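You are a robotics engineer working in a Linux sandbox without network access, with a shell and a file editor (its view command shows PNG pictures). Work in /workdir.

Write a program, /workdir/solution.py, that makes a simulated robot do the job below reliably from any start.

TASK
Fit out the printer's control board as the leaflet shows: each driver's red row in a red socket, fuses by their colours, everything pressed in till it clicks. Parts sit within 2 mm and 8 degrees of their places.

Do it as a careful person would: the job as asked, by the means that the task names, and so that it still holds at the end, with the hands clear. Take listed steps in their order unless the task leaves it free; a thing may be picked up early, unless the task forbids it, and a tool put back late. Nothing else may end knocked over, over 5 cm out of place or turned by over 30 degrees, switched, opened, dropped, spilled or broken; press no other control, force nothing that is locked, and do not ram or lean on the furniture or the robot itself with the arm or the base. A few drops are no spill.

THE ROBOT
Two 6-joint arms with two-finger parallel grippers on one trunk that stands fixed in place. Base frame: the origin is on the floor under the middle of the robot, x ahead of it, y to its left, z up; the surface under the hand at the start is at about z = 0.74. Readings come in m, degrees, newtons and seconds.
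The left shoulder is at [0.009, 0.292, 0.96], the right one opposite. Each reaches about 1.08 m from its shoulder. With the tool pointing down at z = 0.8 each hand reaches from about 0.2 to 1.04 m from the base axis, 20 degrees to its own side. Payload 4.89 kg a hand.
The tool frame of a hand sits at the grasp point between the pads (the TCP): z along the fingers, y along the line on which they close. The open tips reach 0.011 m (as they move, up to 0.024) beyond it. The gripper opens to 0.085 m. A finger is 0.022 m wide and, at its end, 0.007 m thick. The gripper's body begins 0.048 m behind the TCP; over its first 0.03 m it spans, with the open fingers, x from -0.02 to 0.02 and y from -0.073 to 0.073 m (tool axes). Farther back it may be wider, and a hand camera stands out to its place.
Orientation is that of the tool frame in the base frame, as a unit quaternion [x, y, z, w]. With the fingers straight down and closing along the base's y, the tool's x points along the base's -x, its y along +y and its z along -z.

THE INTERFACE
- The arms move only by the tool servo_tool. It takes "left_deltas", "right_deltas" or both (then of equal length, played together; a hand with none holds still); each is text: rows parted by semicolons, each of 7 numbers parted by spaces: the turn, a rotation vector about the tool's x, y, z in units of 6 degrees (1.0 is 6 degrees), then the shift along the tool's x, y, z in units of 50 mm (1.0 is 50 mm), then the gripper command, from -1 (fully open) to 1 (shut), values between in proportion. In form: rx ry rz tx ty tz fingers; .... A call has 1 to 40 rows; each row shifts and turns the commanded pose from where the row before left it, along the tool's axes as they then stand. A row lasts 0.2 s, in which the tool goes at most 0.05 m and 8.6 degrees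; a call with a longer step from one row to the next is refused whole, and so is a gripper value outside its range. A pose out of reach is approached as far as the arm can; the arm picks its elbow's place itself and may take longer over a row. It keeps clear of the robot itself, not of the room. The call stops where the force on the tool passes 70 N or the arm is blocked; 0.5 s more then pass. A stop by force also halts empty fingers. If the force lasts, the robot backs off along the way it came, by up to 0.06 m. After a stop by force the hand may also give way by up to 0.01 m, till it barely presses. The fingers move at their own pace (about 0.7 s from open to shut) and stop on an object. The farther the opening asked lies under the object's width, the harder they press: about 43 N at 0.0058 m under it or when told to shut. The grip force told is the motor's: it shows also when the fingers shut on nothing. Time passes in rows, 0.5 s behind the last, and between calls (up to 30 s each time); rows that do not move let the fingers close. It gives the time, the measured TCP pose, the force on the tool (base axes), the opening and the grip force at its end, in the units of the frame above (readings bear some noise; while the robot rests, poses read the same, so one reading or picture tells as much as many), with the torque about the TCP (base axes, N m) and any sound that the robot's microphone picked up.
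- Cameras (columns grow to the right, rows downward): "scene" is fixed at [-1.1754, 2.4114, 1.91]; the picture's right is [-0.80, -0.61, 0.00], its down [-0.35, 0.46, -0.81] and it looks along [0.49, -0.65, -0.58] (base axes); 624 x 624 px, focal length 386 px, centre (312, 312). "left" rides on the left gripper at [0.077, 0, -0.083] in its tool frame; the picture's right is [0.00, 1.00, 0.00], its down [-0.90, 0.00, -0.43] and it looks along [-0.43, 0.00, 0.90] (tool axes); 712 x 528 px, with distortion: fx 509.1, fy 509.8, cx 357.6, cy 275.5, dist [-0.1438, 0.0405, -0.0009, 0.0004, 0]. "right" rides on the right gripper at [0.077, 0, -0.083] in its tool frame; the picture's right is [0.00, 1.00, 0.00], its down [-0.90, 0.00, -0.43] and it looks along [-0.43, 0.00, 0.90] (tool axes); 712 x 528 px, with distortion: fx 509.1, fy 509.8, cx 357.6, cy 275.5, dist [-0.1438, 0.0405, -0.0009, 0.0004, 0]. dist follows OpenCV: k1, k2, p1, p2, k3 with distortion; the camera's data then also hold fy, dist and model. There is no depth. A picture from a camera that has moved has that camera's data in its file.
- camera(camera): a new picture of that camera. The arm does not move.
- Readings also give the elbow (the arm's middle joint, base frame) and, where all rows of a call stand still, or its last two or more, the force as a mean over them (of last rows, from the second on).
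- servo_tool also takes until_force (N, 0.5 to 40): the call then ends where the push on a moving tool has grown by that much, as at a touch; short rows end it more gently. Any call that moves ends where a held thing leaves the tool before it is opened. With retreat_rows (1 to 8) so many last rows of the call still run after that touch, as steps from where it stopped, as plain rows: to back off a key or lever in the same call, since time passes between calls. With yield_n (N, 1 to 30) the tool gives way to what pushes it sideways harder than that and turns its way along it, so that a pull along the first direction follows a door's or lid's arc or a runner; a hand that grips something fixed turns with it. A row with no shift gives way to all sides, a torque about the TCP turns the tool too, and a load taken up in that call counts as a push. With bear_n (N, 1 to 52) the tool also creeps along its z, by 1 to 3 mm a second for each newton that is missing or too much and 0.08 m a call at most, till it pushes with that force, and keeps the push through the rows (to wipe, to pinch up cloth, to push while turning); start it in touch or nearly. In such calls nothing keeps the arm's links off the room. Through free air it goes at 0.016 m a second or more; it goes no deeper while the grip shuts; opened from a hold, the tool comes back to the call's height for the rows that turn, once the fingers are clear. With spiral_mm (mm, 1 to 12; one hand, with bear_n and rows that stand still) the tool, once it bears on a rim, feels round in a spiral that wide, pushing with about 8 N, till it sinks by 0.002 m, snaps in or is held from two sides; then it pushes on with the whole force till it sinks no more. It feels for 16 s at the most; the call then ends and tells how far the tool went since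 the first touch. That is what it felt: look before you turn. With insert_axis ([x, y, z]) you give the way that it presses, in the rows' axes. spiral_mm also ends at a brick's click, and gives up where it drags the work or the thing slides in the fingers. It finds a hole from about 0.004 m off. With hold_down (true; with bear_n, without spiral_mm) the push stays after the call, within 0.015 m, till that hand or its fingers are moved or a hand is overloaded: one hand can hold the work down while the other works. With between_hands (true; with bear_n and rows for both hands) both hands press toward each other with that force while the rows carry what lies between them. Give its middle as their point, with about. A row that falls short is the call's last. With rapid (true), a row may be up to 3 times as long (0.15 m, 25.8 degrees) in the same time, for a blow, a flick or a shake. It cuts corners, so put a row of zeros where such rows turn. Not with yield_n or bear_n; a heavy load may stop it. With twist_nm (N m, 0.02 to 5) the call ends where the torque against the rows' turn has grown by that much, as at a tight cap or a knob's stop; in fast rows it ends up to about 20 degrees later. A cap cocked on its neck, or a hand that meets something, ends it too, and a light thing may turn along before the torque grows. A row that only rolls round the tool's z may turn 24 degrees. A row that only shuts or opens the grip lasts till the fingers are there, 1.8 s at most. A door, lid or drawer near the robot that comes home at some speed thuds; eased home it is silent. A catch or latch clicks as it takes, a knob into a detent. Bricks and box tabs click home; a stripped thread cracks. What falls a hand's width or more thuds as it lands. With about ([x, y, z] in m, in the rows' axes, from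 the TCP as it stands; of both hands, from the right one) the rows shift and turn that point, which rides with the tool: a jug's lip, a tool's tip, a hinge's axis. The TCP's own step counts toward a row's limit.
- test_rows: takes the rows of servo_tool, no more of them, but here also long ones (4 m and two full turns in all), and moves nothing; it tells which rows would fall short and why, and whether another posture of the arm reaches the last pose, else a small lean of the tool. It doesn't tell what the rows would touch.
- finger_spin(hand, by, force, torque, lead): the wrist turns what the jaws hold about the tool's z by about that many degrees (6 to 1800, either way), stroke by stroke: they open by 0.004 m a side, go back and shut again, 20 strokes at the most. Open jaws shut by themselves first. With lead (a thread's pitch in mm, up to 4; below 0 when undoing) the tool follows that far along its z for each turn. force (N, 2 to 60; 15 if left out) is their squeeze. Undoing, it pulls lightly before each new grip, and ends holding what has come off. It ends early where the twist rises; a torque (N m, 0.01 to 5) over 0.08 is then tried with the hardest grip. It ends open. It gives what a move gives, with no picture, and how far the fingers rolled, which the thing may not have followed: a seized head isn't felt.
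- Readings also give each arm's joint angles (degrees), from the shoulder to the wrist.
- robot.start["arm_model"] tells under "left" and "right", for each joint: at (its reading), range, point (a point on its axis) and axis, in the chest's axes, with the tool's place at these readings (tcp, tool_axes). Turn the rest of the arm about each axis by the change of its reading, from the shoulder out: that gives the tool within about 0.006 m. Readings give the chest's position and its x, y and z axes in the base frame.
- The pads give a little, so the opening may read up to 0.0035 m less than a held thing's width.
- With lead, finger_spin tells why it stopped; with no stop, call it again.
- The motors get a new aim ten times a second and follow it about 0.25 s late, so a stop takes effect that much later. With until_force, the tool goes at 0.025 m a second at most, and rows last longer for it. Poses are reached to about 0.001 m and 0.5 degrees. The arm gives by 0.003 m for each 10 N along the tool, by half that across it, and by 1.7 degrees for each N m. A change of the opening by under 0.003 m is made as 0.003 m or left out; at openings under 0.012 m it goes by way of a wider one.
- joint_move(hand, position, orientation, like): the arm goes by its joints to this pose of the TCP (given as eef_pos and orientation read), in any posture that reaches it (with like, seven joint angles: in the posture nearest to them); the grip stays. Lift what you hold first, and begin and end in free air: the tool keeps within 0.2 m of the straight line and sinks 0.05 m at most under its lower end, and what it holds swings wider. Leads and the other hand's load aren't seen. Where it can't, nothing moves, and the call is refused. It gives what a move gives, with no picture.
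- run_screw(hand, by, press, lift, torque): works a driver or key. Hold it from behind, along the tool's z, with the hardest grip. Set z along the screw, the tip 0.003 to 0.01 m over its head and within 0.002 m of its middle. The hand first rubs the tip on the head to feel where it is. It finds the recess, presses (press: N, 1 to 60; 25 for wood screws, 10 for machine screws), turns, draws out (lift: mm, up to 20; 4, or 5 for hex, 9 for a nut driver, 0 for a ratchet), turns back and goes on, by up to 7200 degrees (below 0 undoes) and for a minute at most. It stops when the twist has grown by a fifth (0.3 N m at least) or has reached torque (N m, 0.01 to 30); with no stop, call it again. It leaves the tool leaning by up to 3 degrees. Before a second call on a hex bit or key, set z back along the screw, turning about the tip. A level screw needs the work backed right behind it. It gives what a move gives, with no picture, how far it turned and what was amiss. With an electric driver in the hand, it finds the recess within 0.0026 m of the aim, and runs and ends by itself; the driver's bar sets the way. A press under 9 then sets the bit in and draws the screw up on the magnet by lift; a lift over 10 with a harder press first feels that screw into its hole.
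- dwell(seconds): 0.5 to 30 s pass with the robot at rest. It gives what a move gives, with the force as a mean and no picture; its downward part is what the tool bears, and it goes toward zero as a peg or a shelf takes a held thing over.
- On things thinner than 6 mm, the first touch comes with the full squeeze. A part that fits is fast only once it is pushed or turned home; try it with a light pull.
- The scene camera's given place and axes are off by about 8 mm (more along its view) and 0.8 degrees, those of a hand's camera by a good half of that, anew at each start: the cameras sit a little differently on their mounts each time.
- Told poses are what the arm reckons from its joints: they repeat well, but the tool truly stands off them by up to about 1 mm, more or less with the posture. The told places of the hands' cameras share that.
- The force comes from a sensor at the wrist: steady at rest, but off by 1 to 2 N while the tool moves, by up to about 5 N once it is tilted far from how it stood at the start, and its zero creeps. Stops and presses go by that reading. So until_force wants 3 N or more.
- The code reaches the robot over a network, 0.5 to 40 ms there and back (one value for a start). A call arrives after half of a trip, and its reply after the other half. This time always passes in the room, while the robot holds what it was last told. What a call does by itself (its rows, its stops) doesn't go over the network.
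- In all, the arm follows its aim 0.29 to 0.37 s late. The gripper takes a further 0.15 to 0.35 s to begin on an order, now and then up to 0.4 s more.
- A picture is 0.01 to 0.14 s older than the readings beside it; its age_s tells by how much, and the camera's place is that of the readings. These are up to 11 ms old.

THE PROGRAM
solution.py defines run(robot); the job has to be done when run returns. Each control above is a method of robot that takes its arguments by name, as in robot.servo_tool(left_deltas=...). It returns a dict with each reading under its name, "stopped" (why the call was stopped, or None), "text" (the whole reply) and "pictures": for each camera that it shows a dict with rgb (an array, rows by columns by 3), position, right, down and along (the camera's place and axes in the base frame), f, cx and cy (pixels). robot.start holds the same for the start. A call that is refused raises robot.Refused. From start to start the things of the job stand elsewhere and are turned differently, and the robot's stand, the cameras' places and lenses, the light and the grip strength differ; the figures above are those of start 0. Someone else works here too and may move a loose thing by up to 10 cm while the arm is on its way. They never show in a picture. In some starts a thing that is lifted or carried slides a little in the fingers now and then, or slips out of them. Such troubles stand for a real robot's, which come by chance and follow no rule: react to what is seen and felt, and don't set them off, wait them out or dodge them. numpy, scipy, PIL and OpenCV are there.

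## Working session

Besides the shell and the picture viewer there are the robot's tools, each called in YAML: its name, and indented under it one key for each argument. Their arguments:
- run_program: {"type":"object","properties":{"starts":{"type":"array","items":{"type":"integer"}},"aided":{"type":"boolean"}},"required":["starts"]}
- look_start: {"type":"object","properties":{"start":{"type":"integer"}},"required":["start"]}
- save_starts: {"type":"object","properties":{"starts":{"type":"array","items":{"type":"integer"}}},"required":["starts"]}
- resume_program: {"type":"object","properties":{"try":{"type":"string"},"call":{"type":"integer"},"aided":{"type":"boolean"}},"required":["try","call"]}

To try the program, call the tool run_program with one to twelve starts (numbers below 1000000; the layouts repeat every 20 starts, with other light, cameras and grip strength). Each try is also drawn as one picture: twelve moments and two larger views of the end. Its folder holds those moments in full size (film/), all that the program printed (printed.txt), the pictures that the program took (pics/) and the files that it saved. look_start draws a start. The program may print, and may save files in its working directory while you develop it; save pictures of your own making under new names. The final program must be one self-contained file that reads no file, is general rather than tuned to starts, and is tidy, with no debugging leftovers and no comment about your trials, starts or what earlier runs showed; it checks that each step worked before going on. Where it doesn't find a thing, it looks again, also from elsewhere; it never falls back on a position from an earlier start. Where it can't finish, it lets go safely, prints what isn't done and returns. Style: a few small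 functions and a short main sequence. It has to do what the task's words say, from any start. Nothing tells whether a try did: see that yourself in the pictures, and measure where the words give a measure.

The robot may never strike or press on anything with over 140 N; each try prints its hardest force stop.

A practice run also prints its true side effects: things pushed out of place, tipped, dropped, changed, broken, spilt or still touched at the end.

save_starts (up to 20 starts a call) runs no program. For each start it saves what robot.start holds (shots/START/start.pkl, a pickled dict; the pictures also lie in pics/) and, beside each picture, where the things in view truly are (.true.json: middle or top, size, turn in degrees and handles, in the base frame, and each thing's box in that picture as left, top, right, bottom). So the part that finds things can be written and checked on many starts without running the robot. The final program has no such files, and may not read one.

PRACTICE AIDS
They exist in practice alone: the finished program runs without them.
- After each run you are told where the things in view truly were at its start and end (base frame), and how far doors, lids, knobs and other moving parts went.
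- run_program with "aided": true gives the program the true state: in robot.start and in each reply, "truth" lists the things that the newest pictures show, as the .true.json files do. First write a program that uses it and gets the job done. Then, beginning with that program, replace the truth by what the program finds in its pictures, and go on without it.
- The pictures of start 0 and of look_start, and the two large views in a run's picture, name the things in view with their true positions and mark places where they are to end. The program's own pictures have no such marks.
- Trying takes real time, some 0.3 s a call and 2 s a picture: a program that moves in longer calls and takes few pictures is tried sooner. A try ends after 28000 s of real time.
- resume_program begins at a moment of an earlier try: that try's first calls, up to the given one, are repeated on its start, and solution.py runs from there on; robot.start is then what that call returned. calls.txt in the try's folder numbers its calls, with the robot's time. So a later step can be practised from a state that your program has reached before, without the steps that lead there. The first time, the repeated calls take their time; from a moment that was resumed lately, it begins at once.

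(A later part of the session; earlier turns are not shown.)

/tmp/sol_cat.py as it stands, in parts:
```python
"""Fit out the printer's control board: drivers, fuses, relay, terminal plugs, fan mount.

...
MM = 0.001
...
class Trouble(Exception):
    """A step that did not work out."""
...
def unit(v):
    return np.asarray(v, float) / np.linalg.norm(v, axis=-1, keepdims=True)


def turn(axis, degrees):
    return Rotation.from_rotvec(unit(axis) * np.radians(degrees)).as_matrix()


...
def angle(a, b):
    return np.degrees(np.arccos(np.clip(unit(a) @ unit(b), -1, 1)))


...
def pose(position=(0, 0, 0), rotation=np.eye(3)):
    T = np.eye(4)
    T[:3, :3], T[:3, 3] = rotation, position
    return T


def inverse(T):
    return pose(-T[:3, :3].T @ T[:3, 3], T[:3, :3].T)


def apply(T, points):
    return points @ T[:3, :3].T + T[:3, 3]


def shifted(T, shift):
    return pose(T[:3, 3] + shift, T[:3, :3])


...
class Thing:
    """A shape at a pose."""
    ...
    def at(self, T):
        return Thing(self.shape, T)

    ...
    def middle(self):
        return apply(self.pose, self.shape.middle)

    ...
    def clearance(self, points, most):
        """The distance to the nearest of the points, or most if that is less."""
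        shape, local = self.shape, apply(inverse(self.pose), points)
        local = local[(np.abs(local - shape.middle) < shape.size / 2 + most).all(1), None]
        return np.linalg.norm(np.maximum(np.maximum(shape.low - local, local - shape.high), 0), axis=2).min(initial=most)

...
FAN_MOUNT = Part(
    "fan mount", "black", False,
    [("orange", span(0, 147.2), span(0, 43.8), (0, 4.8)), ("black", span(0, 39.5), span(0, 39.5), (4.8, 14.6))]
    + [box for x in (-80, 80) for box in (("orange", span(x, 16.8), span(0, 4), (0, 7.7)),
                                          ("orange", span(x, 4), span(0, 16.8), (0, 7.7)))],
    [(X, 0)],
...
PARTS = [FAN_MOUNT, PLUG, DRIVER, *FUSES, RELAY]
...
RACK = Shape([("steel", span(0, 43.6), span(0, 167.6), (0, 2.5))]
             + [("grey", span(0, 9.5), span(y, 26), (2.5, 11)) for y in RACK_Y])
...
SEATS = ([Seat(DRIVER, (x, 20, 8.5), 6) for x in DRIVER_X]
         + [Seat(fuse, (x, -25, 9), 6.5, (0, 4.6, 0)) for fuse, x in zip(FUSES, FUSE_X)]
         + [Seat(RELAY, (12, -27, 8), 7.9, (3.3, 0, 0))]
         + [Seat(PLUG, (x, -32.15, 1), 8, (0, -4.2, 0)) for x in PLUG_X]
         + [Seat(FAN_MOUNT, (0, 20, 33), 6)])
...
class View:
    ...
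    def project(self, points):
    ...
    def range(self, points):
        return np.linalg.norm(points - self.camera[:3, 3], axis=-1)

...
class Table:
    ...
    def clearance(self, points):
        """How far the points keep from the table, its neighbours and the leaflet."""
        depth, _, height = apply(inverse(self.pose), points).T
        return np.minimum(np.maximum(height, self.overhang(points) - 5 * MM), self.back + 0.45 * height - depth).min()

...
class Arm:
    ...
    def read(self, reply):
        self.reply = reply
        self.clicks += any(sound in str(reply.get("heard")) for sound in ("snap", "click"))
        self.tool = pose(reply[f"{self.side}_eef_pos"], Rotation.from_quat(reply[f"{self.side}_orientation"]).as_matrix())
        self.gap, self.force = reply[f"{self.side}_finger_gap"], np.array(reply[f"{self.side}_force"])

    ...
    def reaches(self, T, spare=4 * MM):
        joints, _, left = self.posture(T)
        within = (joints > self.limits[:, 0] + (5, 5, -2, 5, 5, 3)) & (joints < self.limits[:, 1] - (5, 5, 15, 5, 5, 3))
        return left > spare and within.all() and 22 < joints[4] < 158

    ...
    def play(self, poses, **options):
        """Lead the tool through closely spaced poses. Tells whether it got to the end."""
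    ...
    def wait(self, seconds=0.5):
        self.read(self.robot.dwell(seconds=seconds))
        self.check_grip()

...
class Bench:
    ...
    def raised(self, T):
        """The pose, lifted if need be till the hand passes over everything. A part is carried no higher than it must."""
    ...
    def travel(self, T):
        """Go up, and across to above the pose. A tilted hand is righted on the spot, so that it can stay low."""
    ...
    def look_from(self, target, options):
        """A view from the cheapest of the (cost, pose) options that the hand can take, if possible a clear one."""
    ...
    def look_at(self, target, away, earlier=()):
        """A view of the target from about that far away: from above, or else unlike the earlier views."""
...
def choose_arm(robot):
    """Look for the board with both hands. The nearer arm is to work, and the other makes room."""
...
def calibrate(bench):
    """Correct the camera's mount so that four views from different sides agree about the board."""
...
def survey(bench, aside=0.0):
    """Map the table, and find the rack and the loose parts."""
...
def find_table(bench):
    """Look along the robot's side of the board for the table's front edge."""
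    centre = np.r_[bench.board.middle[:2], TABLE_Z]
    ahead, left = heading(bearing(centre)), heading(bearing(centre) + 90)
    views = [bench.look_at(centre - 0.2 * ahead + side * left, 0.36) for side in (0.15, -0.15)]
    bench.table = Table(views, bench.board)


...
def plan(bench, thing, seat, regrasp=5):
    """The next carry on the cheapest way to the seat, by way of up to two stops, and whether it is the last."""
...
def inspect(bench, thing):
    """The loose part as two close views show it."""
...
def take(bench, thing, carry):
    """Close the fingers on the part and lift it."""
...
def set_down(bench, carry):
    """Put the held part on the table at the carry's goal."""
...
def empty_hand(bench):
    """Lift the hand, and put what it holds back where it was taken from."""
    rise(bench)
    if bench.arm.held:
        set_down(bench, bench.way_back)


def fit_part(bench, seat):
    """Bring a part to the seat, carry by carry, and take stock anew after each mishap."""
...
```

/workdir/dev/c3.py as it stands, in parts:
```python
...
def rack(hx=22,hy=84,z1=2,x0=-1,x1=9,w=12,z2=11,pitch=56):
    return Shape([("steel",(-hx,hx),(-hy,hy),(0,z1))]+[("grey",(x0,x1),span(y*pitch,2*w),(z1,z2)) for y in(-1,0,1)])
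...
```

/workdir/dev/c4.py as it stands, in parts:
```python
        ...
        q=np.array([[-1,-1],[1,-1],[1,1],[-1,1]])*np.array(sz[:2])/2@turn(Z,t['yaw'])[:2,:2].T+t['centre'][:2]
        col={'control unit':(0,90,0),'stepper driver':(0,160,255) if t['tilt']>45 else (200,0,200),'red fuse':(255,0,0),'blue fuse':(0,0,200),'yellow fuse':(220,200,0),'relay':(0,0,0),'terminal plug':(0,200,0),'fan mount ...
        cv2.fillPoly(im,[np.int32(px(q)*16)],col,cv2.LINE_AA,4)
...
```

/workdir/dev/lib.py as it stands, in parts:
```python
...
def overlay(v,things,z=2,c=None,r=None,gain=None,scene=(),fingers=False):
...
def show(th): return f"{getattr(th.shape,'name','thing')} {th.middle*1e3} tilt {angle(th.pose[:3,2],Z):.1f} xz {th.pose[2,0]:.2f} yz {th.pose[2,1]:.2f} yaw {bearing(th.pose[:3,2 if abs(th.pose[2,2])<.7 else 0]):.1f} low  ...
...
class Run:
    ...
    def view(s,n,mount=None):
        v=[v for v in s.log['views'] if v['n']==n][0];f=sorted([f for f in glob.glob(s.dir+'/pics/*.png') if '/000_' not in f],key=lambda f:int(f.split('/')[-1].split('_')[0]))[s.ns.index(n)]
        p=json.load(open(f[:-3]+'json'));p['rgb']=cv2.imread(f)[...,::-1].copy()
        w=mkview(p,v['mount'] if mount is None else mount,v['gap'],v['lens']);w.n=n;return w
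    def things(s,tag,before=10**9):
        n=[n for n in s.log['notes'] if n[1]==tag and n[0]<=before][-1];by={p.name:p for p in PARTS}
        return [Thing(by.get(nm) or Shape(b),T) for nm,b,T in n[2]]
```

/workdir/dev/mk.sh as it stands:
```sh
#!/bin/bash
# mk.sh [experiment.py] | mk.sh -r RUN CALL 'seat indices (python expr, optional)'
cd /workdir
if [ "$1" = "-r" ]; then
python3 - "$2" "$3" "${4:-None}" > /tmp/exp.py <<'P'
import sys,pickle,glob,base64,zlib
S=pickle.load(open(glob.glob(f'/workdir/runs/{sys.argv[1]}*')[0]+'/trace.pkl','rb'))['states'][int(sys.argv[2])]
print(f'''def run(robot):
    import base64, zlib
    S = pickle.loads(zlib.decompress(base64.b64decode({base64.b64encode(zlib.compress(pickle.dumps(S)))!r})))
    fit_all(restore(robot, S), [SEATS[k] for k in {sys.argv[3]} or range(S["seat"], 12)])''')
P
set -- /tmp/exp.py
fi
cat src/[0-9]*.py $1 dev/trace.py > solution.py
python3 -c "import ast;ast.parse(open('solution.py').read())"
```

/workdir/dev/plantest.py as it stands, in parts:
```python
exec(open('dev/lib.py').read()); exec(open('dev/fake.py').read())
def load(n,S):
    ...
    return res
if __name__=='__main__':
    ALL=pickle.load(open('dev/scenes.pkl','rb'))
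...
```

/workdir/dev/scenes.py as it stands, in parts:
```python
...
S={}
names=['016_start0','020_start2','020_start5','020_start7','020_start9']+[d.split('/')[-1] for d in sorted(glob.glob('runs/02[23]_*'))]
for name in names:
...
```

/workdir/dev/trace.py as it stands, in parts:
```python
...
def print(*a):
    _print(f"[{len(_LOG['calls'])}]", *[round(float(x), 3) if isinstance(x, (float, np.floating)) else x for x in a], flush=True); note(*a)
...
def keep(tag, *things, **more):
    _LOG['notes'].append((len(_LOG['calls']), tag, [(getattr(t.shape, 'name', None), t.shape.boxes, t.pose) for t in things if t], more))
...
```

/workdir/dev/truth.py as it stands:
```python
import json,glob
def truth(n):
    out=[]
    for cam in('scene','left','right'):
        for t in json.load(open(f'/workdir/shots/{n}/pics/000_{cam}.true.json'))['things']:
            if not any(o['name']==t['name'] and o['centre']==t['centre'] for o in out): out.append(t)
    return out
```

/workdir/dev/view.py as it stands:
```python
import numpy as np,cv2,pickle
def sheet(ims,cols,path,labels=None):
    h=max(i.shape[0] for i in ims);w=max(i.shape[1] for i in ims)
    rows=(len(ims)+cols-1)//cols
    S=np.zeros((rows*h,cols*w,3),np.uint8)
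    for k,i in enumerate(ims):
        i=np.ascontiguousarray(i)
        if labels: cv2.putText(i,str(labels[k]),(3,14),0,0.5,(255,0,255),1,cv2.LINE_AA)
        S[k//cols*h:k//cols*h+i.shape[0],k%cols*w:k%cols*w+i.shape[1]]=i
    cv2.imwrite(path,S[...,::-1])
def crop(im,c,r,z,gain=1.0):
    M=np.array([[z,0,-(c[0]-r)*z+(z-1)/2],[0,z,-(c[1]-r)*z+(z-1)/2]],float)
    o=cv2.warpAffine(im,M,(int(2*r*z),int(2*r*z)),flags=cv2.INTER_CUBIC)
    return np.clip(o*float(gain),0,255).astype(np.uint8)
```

```bash
cd /workdir; cat > dev/evalins.py <<'E'
exec(open('dev/lib.py').read())
by={p.name:p for p in PARTS}
NM={'driver':'stepper driver','plug':'terminal plug'}
def truths(R,upto=10**9):
    out=[]
    for c in R.calls[:upto][::-1]:
        for t in c[2].get('truth',[]):
            if not any(o['name']==t['name'] and np.linalg.norm(np.subtract(o['centre'],t['centre']))<0.008 for o in out): out.append(t)
    return out
if __name__=='__main__':
  E=[]
  for d in sorted(glob.glob('runs/02[23]_*')):
    R=Run(d.split('/')[-1]); n0=[n for n in R.log['notes'] if n[1]=='scene'][0][0]
    TR=truths(R); TR=[t for t in TR if t['name'] in [NM.get(p.name,p.name) for p in PARTS]]
    used=set(); msg=[]
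    for nt in R.log['notes']:
        if nt[1]=='inspect':
            if not nt[2]: msg.append(f"[{nt[0]}] none"); continue
            nm,b,T=nt[2][0]; th=Thing(by[nm],T); sc=nt[3]['score']
            c=[(np.linalg.norm(np.array(t['centre'][:2])-th.middle[:2]),k) for k,t in enumerate(TR) if t['name']==NM.get(nm,nm)]
            e,k=min(c); t=TR[k]; tilt=angle(T[:3,2],Z)
            dt=min(abs(tilt-t['tilt']),999)
            if e<0.01: used.add(k); E.append((e*1e3,sc,dt,(th.middle[2]-t['centre'][2])*1e3))
            if e>2.2*MM or dt>6 or sc<1.05: msg.append(f"[{nt[0]}] {nm} s{sc:.2f} e{e*1e3:.1f} tilt {tilt:.0f}/{t['tilt']} dz{(th.middle[2]-t['centre'][2])*1e3:.1f}")
    miss=[(t['name'],t['centre'],t['tilt']) for k,t in enumerate(TR) if k not in used]
    print(R.start,'; '.join(msg),'MISSED' if miss else '',miss or '')
  E=np.array(E); print(len(E),np.percentile(E,[5,50,95],axis=0))
E
python3 dev/evalins.py
```

```text
21 [57] blue fuse s0.99 e0.2 tilt 88/88 dz1.5; [64] yellow fuse s1.02 e1.0 tilt 88/88 dz0.5; [77] fan mount s0.92 e0.5 tilt 0/0 dz1.9; [83] relay s0.92 e1.1 tilt 90/90 dz0.8; [95] driver s0.92 e0.5 tilt 0/0 dz1.4; [101] driver s0.97 e1.3 tilt 102/102 dz0.8; [107] driver s0.92 e1.3 tilt 102/102 dz1.4; [113] driver s1.00 e1.5 tilt 102/102 dz-1.8; [119] driver s0.96 e0.4 tilt 0/0 dz1.7  
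23 [59] red fuse s1.03 e0.4 tilt 88/88 dz1.0; [65] driver s0.93 e0.4 tilt 102/102 dz1.6; [77] fan mount s0.36 e90.9 tilt 0/0 dz0.1; [83] blue fuse s1.02 e0.2 tilt 88/88 dz1.6; [95] driver s1.05 e0.8 tilt 102/102 dz-1.8; [101] driver s0.90 e0.6 tilt 0/0 dz3.2; [107] driver s0.95 e1.0 tilt 102/102 dz4.1; [113] driver s0.94 e1.3 tilt 102/102 dz3.3; [119] relay s0.50 e726.3 tilt 90/90 dz-1.0 MISSED [('fan mount', [0.655, -0.134, 0.747], 0)]
24 [57] plug s0.98 e0.3 tilt 90/90 dz-0.2; [69] relay s0.92 e0.9 tilt 90/90 dz1.5; [75] yellow fuse s0.91 e0.8 tilt 88/88 dz1.9; [81] fan mount s0.85 e1.2 tilt 0/0 dz1.1; [87] blue fuse s0.85 e0.7 tilt 88/79 dz0.5; [93] red fuse s0.94 e0.7 tilt 88/88 dz-0.2; [99] driver s0.83 e0.4 tilt 102/102 dz2.8; [106] driver s0.91 e0.5 tilt 102/102 dz0.3; [113] driver s0.85 e0.5 tilt 0/0 dz0.0; [119] driver s0.86 e1.5 tilt 102/102 dz1.2; [125] driver s0.85 e1.6 tilt 102/102 dz1.5  
26 [58] yellow fuse s0.97 e1.8 tilt 90/88 dz3.1; [76] blue fuse s0.94 e0.6 tilt 88/88 dz-0.6; [82] driver s0.94 e0.4 tilt 102/102 dz1.7; [88] driver s1.03 e0.2 tilt 102/102 dz-0.7; [94] red fuse s0.93 e2.4 tilt 69/77 dz-3.0; [100] fan mount s1.01 e0.8 tilt 0/0 dz3.6; [106] driver s1.02 e0.7 tilt 102/102 dz-0.5; [112] driver s0.85 e1.7 tilt 102/102 dz1.6; [118] driver s1.01 e1.3 tilt 102/102 dz-0.1  
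28 [122] driver s1.01 e0.7 tilt 102/102 dz0.4  
30 [50] driver s0.96 e1.1 tilt 102/102 dz1.1; [68] driver s1.01 e0.7 tilt 102/102 dz1.8; [86] fan mount s1.03 e0.4 tilt 0/0 dz2.1; [92] driver s1.00 e0.4 tilt 102/102 dz1.5; [104] driver s1.04 e1.0 tilt 102/102 dz2.3; [116] driver s1.00 e0.4 tilt 102/102 dz1.0  
31 [71] fan mount s1.03 e0.9 tilt 0/0 dz1.5; [83] yellow fuse s1.17 e0.5 tilt 84/72 dz1.1; [89] driver s1.04 e1.3 tilt 102/102 dz1.7; [95] driver s0.98 e1.8 tilt 102/102 dz0.3; [101] driver s0.92 e0.5 tilt 102/102 dz1.0; [107] driver s0.96 e0.8 tilt 102/102 dz1.3; [113] driver s0.98 e0.4 tilt 102/102 dz0.8  
32 [76] red fuse s1.02 e1.2 tilt 88/88 dz1.3; [82] fan mount s0.99 e0.7 tilt 0/0 dz2.3; [94] driver s0.94 e1.0 tilt 102/102 dz1.5; [100] driver s0.82 e0.8 tilt 102/102 dz1.6; [106] driver s0.99 e0.5 tilt 102/102 dz1.8; [117] driver s0.94 e1.5 tilt 102/102 dz-0.8 MISSED [('stepper driver', [0.97, 0.046, 0.747], 102)]
33 [109] driver s0.98 e0.9 tilt 102/102 dz1.4; [116] driver s1.01 e1.5 tilt 102/102 dz0.8  
34 [77] relay s0.98 e0.5 tilt 90/90 dz0.4; [83] driver s0.96 e0.9 tilt 102/102 dz1.5; [95] driver s0.94 e0.4 tilt 0/0 dz1.8; [101] fan mount s0.97 e0.2 tilt 0/0 dz2.6; [113] driver s0.96 e0.3 tilt 102/102 dz0.7  
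35 [57] yellow fuse s0.99 e0.0 tilt 88/88 dz1.4; [75] fan mount s1.03 e1.1 tilt 0/0 dz1.9; [87] blue fuse s0.95 e0.8 tilt 92/88 dz0.9; [93] driver s1.02 e0.3 tilt 102/102 dz3.2; [99] driver s0.94 e1.1 tilt 102/102 dz-0.1; [105] driver s0.86 e0.7 tilt 102/102 dz1.4; [111] driver s0.93 e0.5 tilt 102/102 dz0.6; [117] driver s0.83 e1.1 tilt 102/102 dz1.4  
36 [61] fan mount s1.03 e0.9 tilt 0/0 dz2.1; [79] driver s1.01 e1.4 tilt 102/102 dz2.7; [85] red fuse s1.02 e1.0 tilt 88/88 dz1.8; [91] driver s0.97 e1.0 tilt 102/102 dz2.4; [97] driver s1.01 e1.3 tilt 102/102 dz-1.4; [109] driver s1.01 e1.1 tilt 102/102 dz0.3  
37 [84] driver s0.95 e1.3 tilt 102/102 dz0.5; [90] blue fuse s1.04 e0.4 tilt 88/88 dz1.6; [102] driver s0.98 e0.7 tilt 102/102 dz0.2; [108] driver s1.03 e0.7 tilt 102/102 dz1.0  
38 [96] fan mount s0.49 e91.4 tilt 0/0 dz-0.2; [109] driver s0.80 e0.6 tilt 102/102 dz1.5; [115] driver s0.99 e0.8 tilt 0/0 dz2.0 MISSED [('red fuse', [0.929, -0.248, 0.742], 88), ('fan mount', [0.657, -0.301, 0.747], 0)]
39 [54] yellow fuse s1.01 e0.6 tilt 83/88 dz2.1; [84] driver s0.89 e0.4 tilt 0/0 dz0.9; [102] driver s0.93 e0.8 tilt 102/102 dz0.7; [108] driver s1.03 e0.7 tilt 102/102 dz1.4; [114] driver s0.96 e1.0 tilt 102/102 dz1.3  
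176 [[ 0.229  0.859  0.006 -0.547]
 [ 0.812  1.053  0.088  1.174]
 [ 1.547  1.229  0.556  2.62 ]]
```

```bash
cd /workdir; cat > /tmp/a.py <<'E'
exec(open('dev/lib.py').read())
for name,n in (('022_start24',4),('023_start38',18)):
    R=Run(name); n0=[n for n in R.log['notes'] if n[1]=='scene'][0][0]
    print([(t['name'][:8],t['centre'][:2]) for t in truth(n) if any(k in t['name'] for k in('plug','red fuse','unit','rack'))])
    views=[R.view(k) for k in R.ns if k<=n0][-6:]; th=R.things('scene',n0)
    print([show(t)[:40] for t in th if getattr(t.shape,'name','') in('plug','red fuse')], th[0].middle)
    sheet([overlay(v,th[2:],z=0.75) for v in views],3,f'v/s_{n}.png',[v.n for v in views])
E
python3 /tmp/a.py
```

```text
[('control ', [0.845, -0.188]), ('red fuse', [0.836, -0.339]), ('terminal', [0.922, -0.336]), ('terminal', [0.926, -0.415]), ('fuse rac', [0.756, -0.349])]
['plug [ 920.419 -335.613  745.605] tilt 9', 'plug [ 925.108 -415.179  745.65 ] tilt 8', 'red fuse [ 838.284 -339.024  742.425] ti'] [ 0.844 -0.188  0.786]
[('control ', [0.787, -0.265]), ('red fuse', [0.929, -0.248]), ('terminal', [0.689, -0.461])]
['plug [ 689.042 -460.796  745.669] tilt 8', 'plug [ 921.659 -195.683  745.781] tilt 9'] [ 0.788 -0.264  0.786]
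```

View /workdir/v/s_4.png

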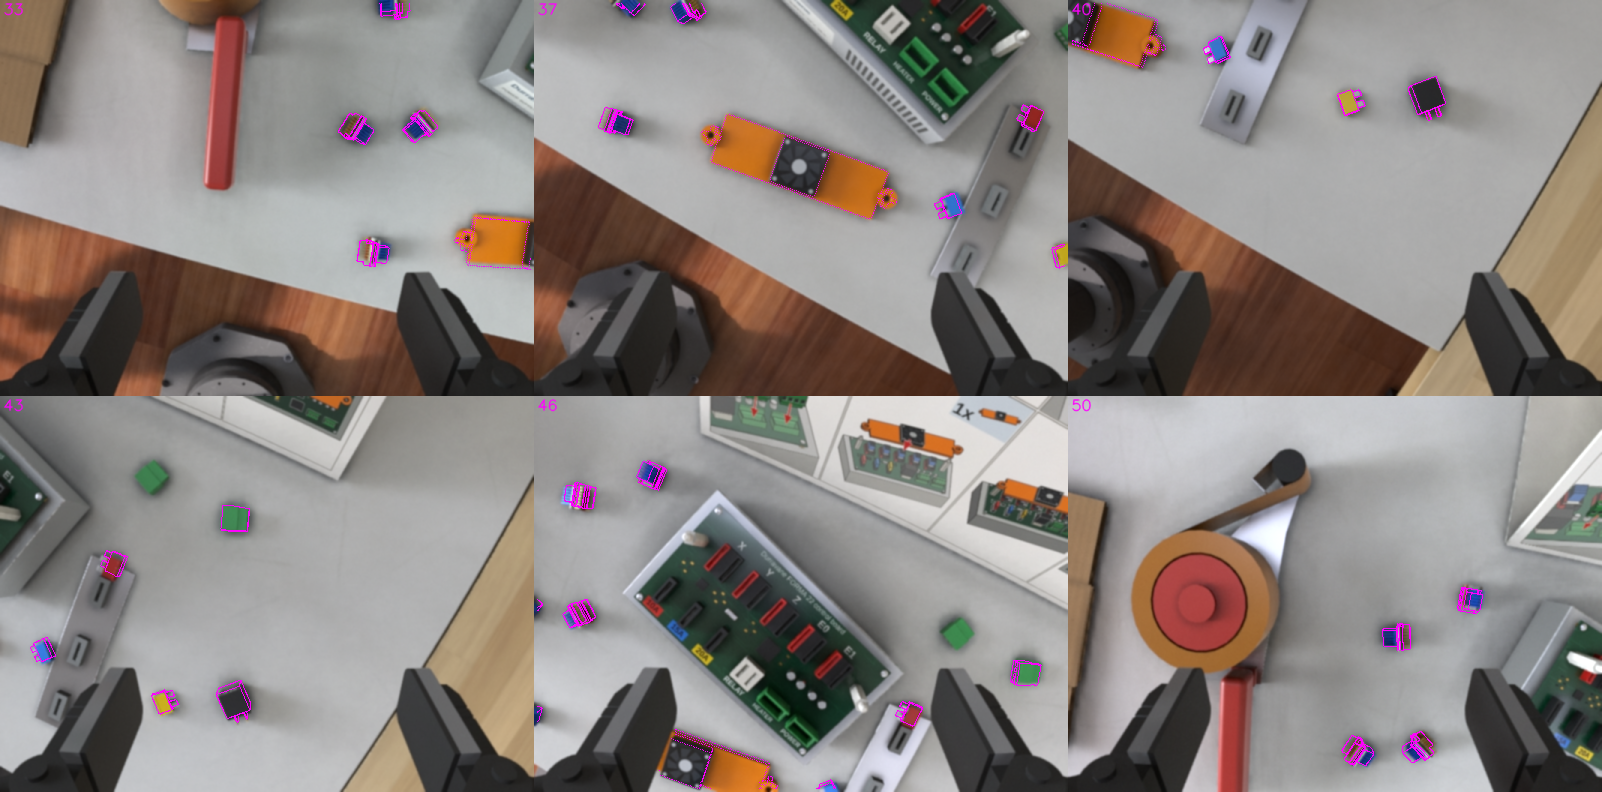

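View /workdir/v/s_18.png

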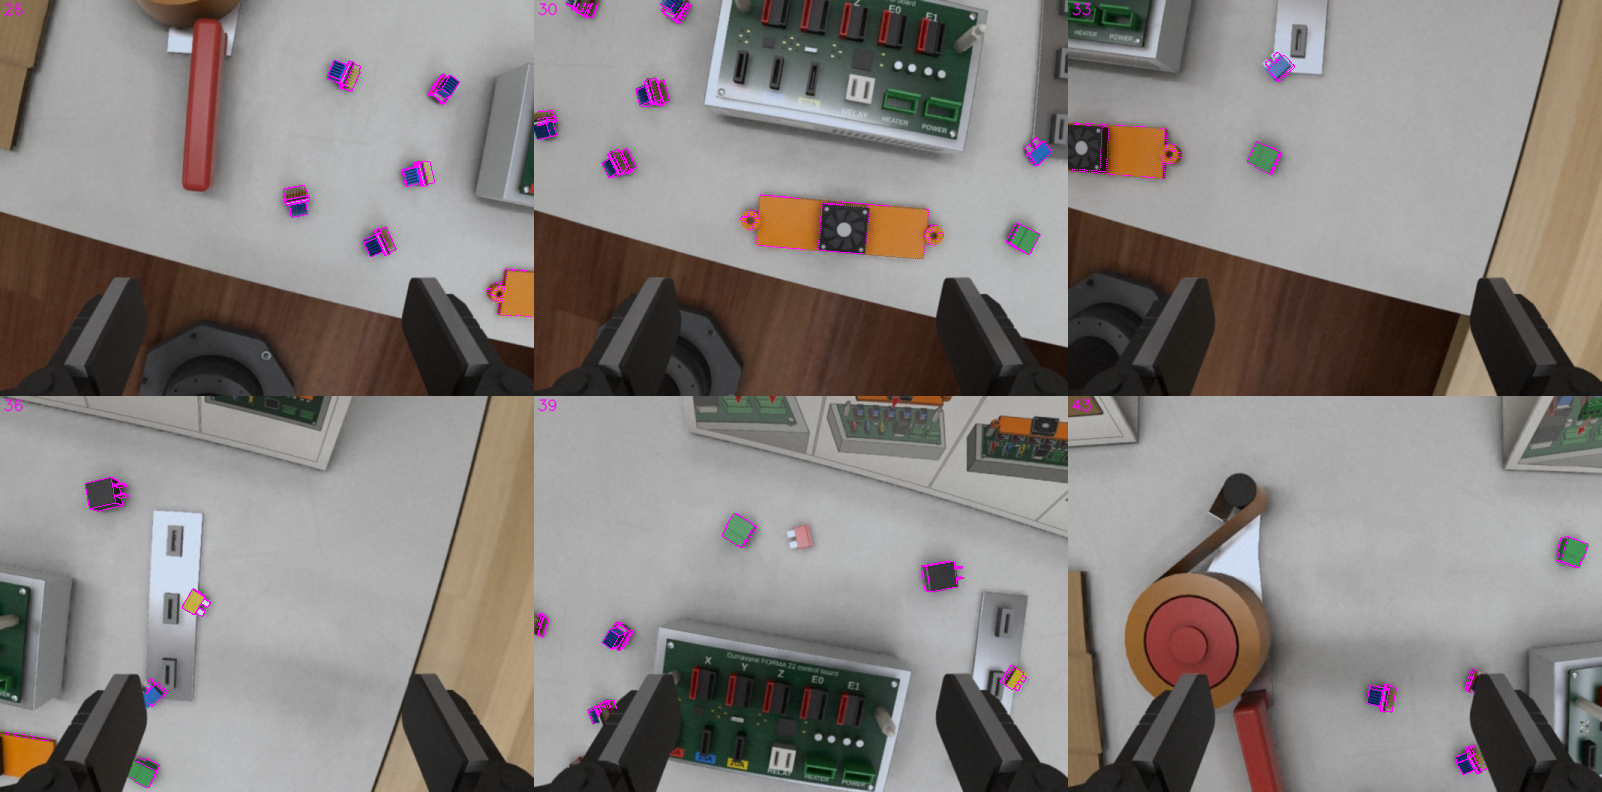

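```bash
cd /workdir; grep -H " rack " runs/02[0-3]*/notes.txt | sed 's/runs.//; s/.notes.txt//; s/thing//; s/tilt.*yaw/yaw/' | cut -c1-170
```

```text
020_start2:[41] rack  [ 803.15 -420.24  745.5 ] yaw 89.8 low -0.0 [0.48 0.1  0.14 0.11] [13.45 12.12  9.68  9.39  9.3 ]
020_start2:[340] rack  [ 802.8  -420.84  745.5 ] yaw 89.7 low -0.0 [0.46 0.12 0.14 0.12] [12.23 11.11  9.63  9.22  8.99]
020_start5:[41] rack  [757.4  374.18 745.5 ] yaw 135.8 low -0.0 [0.41 0.13 0.1  0.14] [11.03 10.28  9.51  8.74  8.48]
020_start5:[189] rack  [757.31 374.88 745.5 ] yaw 135.1 low 0.0 [0.14 0.43 0.13 0.11] [11.28 10.06  9.48  9.16  8.98]
020_start5:[322] rack  [758.96 376.24 745.5 ] yaw 135.5 low 0.0 [0.46 0.12 0.11 0.11] [12.12 10.25  9.46  9.27  9.09]
020_start5:[658] rack  [758.63 374.12 745.5 ] yaw 135.2 low -0.0 [0.46 0.13 0.15 0.1 ] [10.92 10.28  9.32  8.98  8.53]
020_start5:[708] rack  [758.13 375.79 745.5 ] yaw 135.2 low 0.0 [0.47 0.14 0.09 0.09] [11.02  9.72  8.98  8.34  8.26]
020_start5:[771] rack  [757.92 375.5  745.5 ] yaw 135.5 low -0.0 [0.42 0.13 0.1  0.1 ] [10.94  9.87  9.26  8.99  8.62]
020_start7:[46] rack  [ 801.67 -320.53  745.5 ] yaw 90.5 low 0.0 [0.51 0.15 0.12 0.13] [11.16 10.43 10.12  9.6   9.1 ]
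020_start7:[102] rack  [ 801.38 -322.99  745.5 ] yaw 90.4 low -0.0 [0.48 0.15 0.12 0.1 ] [11.99 10.7  10.28  9.64  9.31]
020_start7:[140] rack  [ 801.15 -324.01  745.5 ] yaw 90.8 low -0.0 [0.45 0.12 0.13 0.12] [11.72 10.33  9.9   9.49  9.28]
020_start7:[192] rack  [ 800.49 -322.6   745.5 ] yaw 89.9 low -0.0 [0.48 0.13 0.11 0.12] [10.93 10.53  9.85  9.17  8.57]
020_start7:[420] rack  [ 802.57 -319.1   745.5 ] yaw 90.3 low 0.0 [0.53 0.14 0.12 0.15] [13.59 12.3  10.7  10.08  9.48]
020_start7:[452] rack  [ 801.32 -320.74  745.5 ] yaw 90.9 low 0.0 [0.51 0.14 0.11 0.12] [13.03 11.18 10.69 10.21  9.79]
020_start7:[483] rack  [ 801.38 -320.02  745.5 ] yaw 90.1 low -0.0 [0.52 0.16 0.13 0.12] [11.83 10.66 10.12  9.83  9.64]
020_start9:[40] rack  [ 803.07 -321.29  745.5 ] yaw 89.8 low -0.0 [0.48 0.13 0.13 0.11] [13.43 11.63  9.77  9.13  8.98]
020_start9:[156] rack  [ 803.12 -321.33  745.5 ] yaw 89.7 low -0.0 [0.49 0.11 0.09 0.11] [13.4  11.64  9.89  9.26  9.06]
020_start9:[378] rack  [ 803.05 -320.37  745.5 ] yaw 90.6 low 0.0 [0.45 0.13 0.13 0.13] [12.2  10.59  9.6   9.07  8.77]
020_start9:[406] rack  [ 803.14 -320.48  745.5 ] yaw 89.2 low 0.0 [0.41 0.13 0.12 0.11] [12.07 10.86  9.6   8.98  8.87]
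020_start9:[434] rack  [ 802.97 -319.38  745.5 ] yaw 90.0 low 0.0 [0.48 0.18 0.15 0.21] [12.46 10.99  9.62  9.14  8.88]
020_start9:[586] rack  [ 802.89 -320.98  745.5 ] yaw 90.1 low -0.0 [0.46 0.13 0.13 0.13] [12.93 11.29  9.65  9.43  8.91]
020_start9:[677] rack  [ 803.12 -319.75  745.5 ] yaw 90.2 low 0.0 [0.49 0.15 0.14 0.13] [11.77 10.66  9.39  9.02  8.71]
020_start9:[774] rack  [ 803.06 -321.04  745.5 ] yaw 90.3 low -0.0 [0.43 0.13 0.14 0.12] [11.55 10.38  9.35  8.77  8.51]
020_start9:[813] rack  [ 803.03 -319.7   745.5 ] yaw 90.1 low 0.0 [0.6  0.14 0.12 0.14] [12.86 11.07  9.71  8.98  8.38]
020_start9:[852] rack  [ 803.03 -319.71  745.5 ] yaw 90.0 low 0.0 [0.51 0.15 0.19 0.13] [12.41 11.02  9.63  9.11  8.66]
020_start9:[899] rack  [ 803.05 -321.41  745.5 ] yaw 90.3 low 0.0 [0.42 0.14 0.14 0.13] [12.82 11.56  9.98  9.23  8.74]
020_start9:[938] rack  [ 802.92 -319.59  745.5 ] yaw 90.2 low 0.0 [0.58 0.13 0.11 0.14] [12.85 11.13  9.75  8.99  8.46]
020_start9:[977] rack  [ 803.09 -319.65  745.5 ] yaw 90.0 low -0.0 [0.5  0.13 0.16 0.19] [12.37 10.95  9.67  9.17  8.95]
022_start21:[43] rack  [ 851.41 -320.25  745.5 ] yaw 89.9 low -0.0 [0.49 0.13 0.09 0.1 ] [13.37 12.19 10.6  10.03  9.39]
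022_start23:[41] rack  [ 801.76 -319.67  745.5 ] yaw 89.7 low -0.0 [0.52 0.11 0.14 0.11] [13.51 11.84 10.39  9.59  8.93]
022_start24:[50] rack  [911.46 195.22 745.5 ] yaw 54.7 low -0.0 [0.14 0.13 0.1  0.1 ] [11.36  9.68  9.39  9.22  9.13]
022_start26:[45] rack  [ 801.49 -321.57  745.5 ] yaw 90.0 low -0.0 [0.14 0.39 0.16 0.14] [11.01 10.33  9.82  9.5   9.34]
022_start28:[46] rack  [ 870.77 -314.68  745.5 ] yaw 100.2 low -0.0 [0.49 0.13 0.11 0.14] [12.77 11.22 10.66 10.42 10.11]
022_start30:[44] rack  [ 801.6 -369.4  745.5] yaw 90.1 low -0.0 [0.54 0.13 0.14 0.1 ] [12.9  11.48  9.91  9.62  8.88]
022_start31:[41] rack  [ 855.85 -365.74  745.5 ] yaw 89.5 low 0.0 [0.4  0.13 0.14 0.14] [12.37 10.3   9.95  9.69  9.58]
022_start32:[44] rack  [ 802.7  -320.06  745.5 ] yaw 90.4 low 0.0 [0.5  0.15 0.14 0.15] [13.69 11.74  9.34  8.67  8.45]
022_start33:[41] rack  [ 737.36 -362.31  745.5 ] yaw 93.2 low 0.0 [0.47 0.15 0.2  0.17] [11.57 10.28  9.34  9.25  9.18]
022_start34:[41] rack  [793.05 411.71 745.5 ] yaw 134.7 low -0.0 [0.47 0.14 0.12 0.11] [12.6  11.17 10.25 10.02  9.72]
023_start35:[44] rack  [ 825.57 -398.37  745.5 ] yaw 91.7 low -0.0 [0.41 0.1  0.11 0.11] [11.87 10.55  9.72  9.47  9.14]
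023_start36:[43] rack  [ 802.52 -420.25  745.5 ] yaw 90.5 low 0.0 [0.46 0.13 0.14 0.16] [11.73 10.67  9.72  9.14  9.09]
023_start37:[41] rack  [ 802.25 -319.57  745.5 ] yaw 91.0 low -0.0 [0.41 0.15 0.13 0.11] [11.06  9.83  9.18  8.99  8.77]
023_start38:[43] rack  [ 848.54 -454.71  745.5 ] yaw 101.3 low 0.0 [0.53 0.16 0.13 0.13] [11.46 10.45  9.94  9.27  9.14]
023_start39:[41] rack  [ 814.93 -447.45  745.5 ] yaw 89.5 low 0.0 [0.47 0.12 0.14 0.11] [12.2  10.82 10.14  9.18  8.9 ]
```

```bash
cd /workdir; cat > /tmp/a.py <<'E'
exec(open('dev/lib.py').read())
ims=[];lab=[]
by={p.name:p for p in PARTS}
for d in ['020_start5','020_start9']+[x.split('/')[-1] for x in sorted(glob.glob('runs/02[23]_*'))]:
    R=Run(d); n0=[n for n in R.log['notes'] if n[1]=='scene'][0][0]; rack=R.things('scene',n0)[1]
    if R.start==24: rack=Thing(RACK,pose((0.756,-0.349,0.74),turn(Z,[t for t in truth(4) if 'rack' in t['name']][0]['yaw']+90)))
    seen=set()
    for nt in R.log['notes']:
        if nt[1]=='inspect' and nt[2] and 'fuse' in nt[2][0][0]:
            th=Thing(by[nt[2][0][0]],nt[2][0][2])
            if rack.clearance(th.middle[None],1)<0.016 and th.shape.name not in seen:
                seen.add(th.shape.name)
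                v=R.view([k for k in R.ns if k<=nt[0]][-2]); ims.append(overlay(v,[],z=2.2,c=v.project(th.middle),r=60)); lab.append(f"{R.start} {show(th).split('tilt')[1][:22]}")
print(len(ims)); sheet(ims,6,'v/rackfuses.png',lab)
E
python3 /tmp/a.py
```

```text
14
```

View /workdir/v/rackfuses.png

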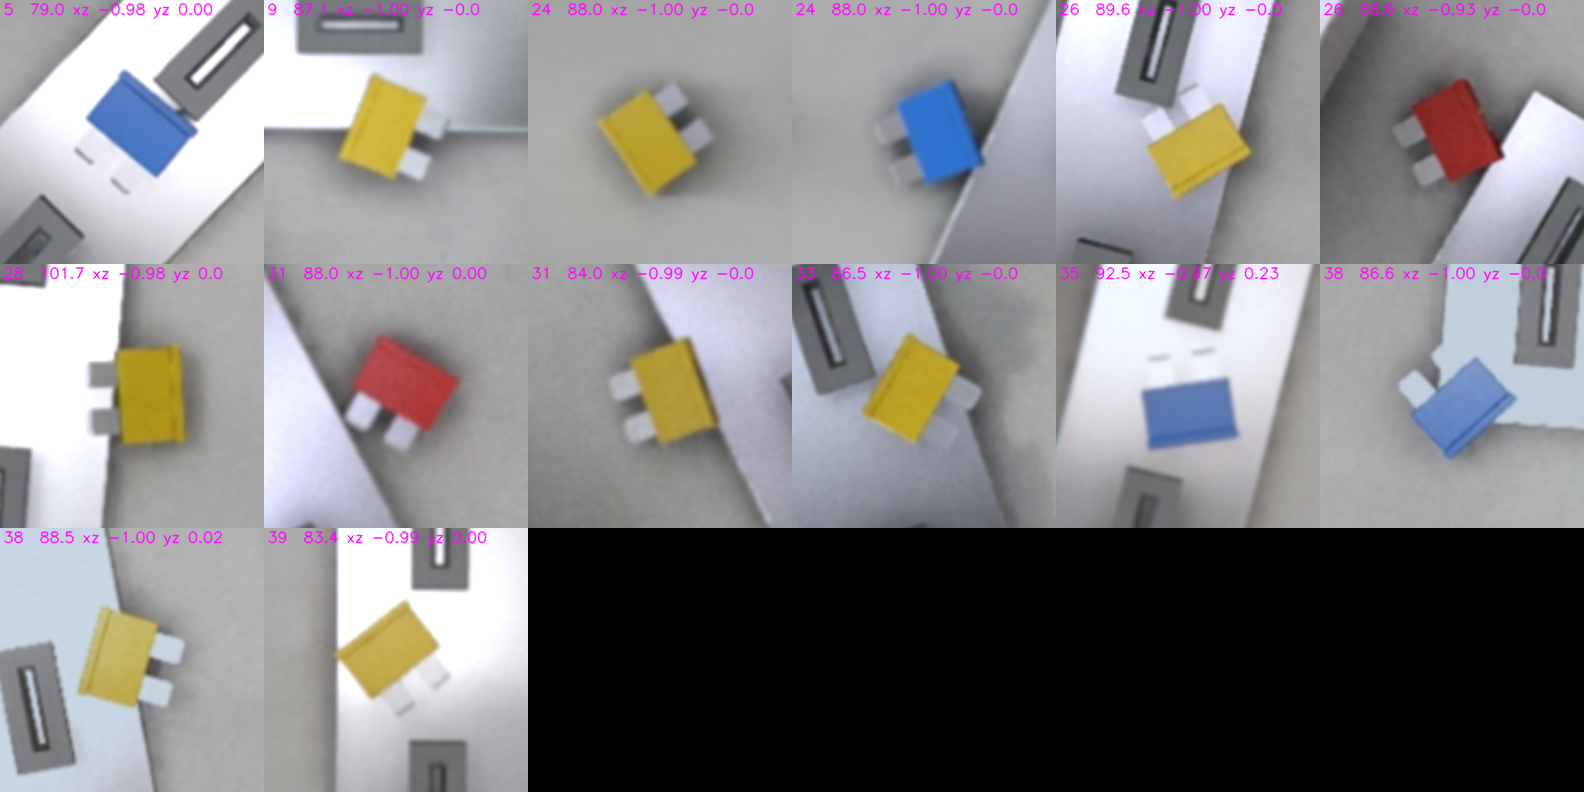

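```bash
cd /workdir; cat > dev/e8.py <<'E'
def run(robot):
    bench = choose_arm(robot)
    find_table(bench)
    calibrate(bench)
    survey(bench)
    arm = bench.arm
    rng = np.random.default_rng(int(abs(arm.mount[3]) * 1e9))
    count = int(rng.choice([0, 2, 3, 5, 5]))
    print("inserting", count)
    for seat in SEATS[:count]:
        fit_part(bench, seat)
    bench.look_at(bench.board.pose[:3, 3], 0.23)
    poses = [shifted(arm.aim, side * arm.aim[:3, 1]) for side in (0, -0.08, 0.08)]
    poses = [T for T in poses if arm.reaches(T, 0.01)]
    def triple():
        views = [bench.look_from(bench.board.middle, [(0, T)]) for T in poses]
        keep("triple", bench.board, ns=[v.n for v in views])
    triple()
    for seat in SEATS[count:]:
        try:
            for _ in range(4):
                things = [thing for thing in bench.loose if thing.shape is seat.part]
                if not things: raise Trouble("none")
                thing = inspect(bench, things[0])
                carry, last = plan(bench, thing, seat)
                take(bench, thing, carry)
                if last: break
                set_down(bench, carry)
            T = carry.goal.pose @ carry.grip
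            P = apply(bench.board.pose, np.array([rng.uniform(-85, 85), rng.uniform(-45, 30), 0]) * MM)
            if seat.part is FAN_MOUNT: P = (P + bench.board.pose[:3, 3]) / 2
            way = unit((P - arm.aim[:3, 3]) * (1, 1, 0))
            T = shifted(T, (P - carry.goal.middle) * (1, 1, 0))
            while not arm.reaches(bench.raised(T), 0.012): T = shifted(T, -0.005 * way)
            bench.travel(shifted(T, -0.036 * way))
            A = arm.aim; arm.held = None
            arm.play([shifted(A, 0.012 * way)])
            arm.opening = carry.opening + 0.006
            arm.play([shifted(A, k * 0.012 * way) for k in (2, 3, 4)])
            arm.wait(1.0)
            keep("drop", carry.goal.at(arm.tool @ inverse(carry.grip)))
            print("dropped", seat.part.name, P)
            triple()
        except Trouble as t:
            print(seat.part.name, t)
            empty_hand(bench)
            survey(bench)
E
dev/mk.sh dev/e8.py
```

```text
(no output)
```

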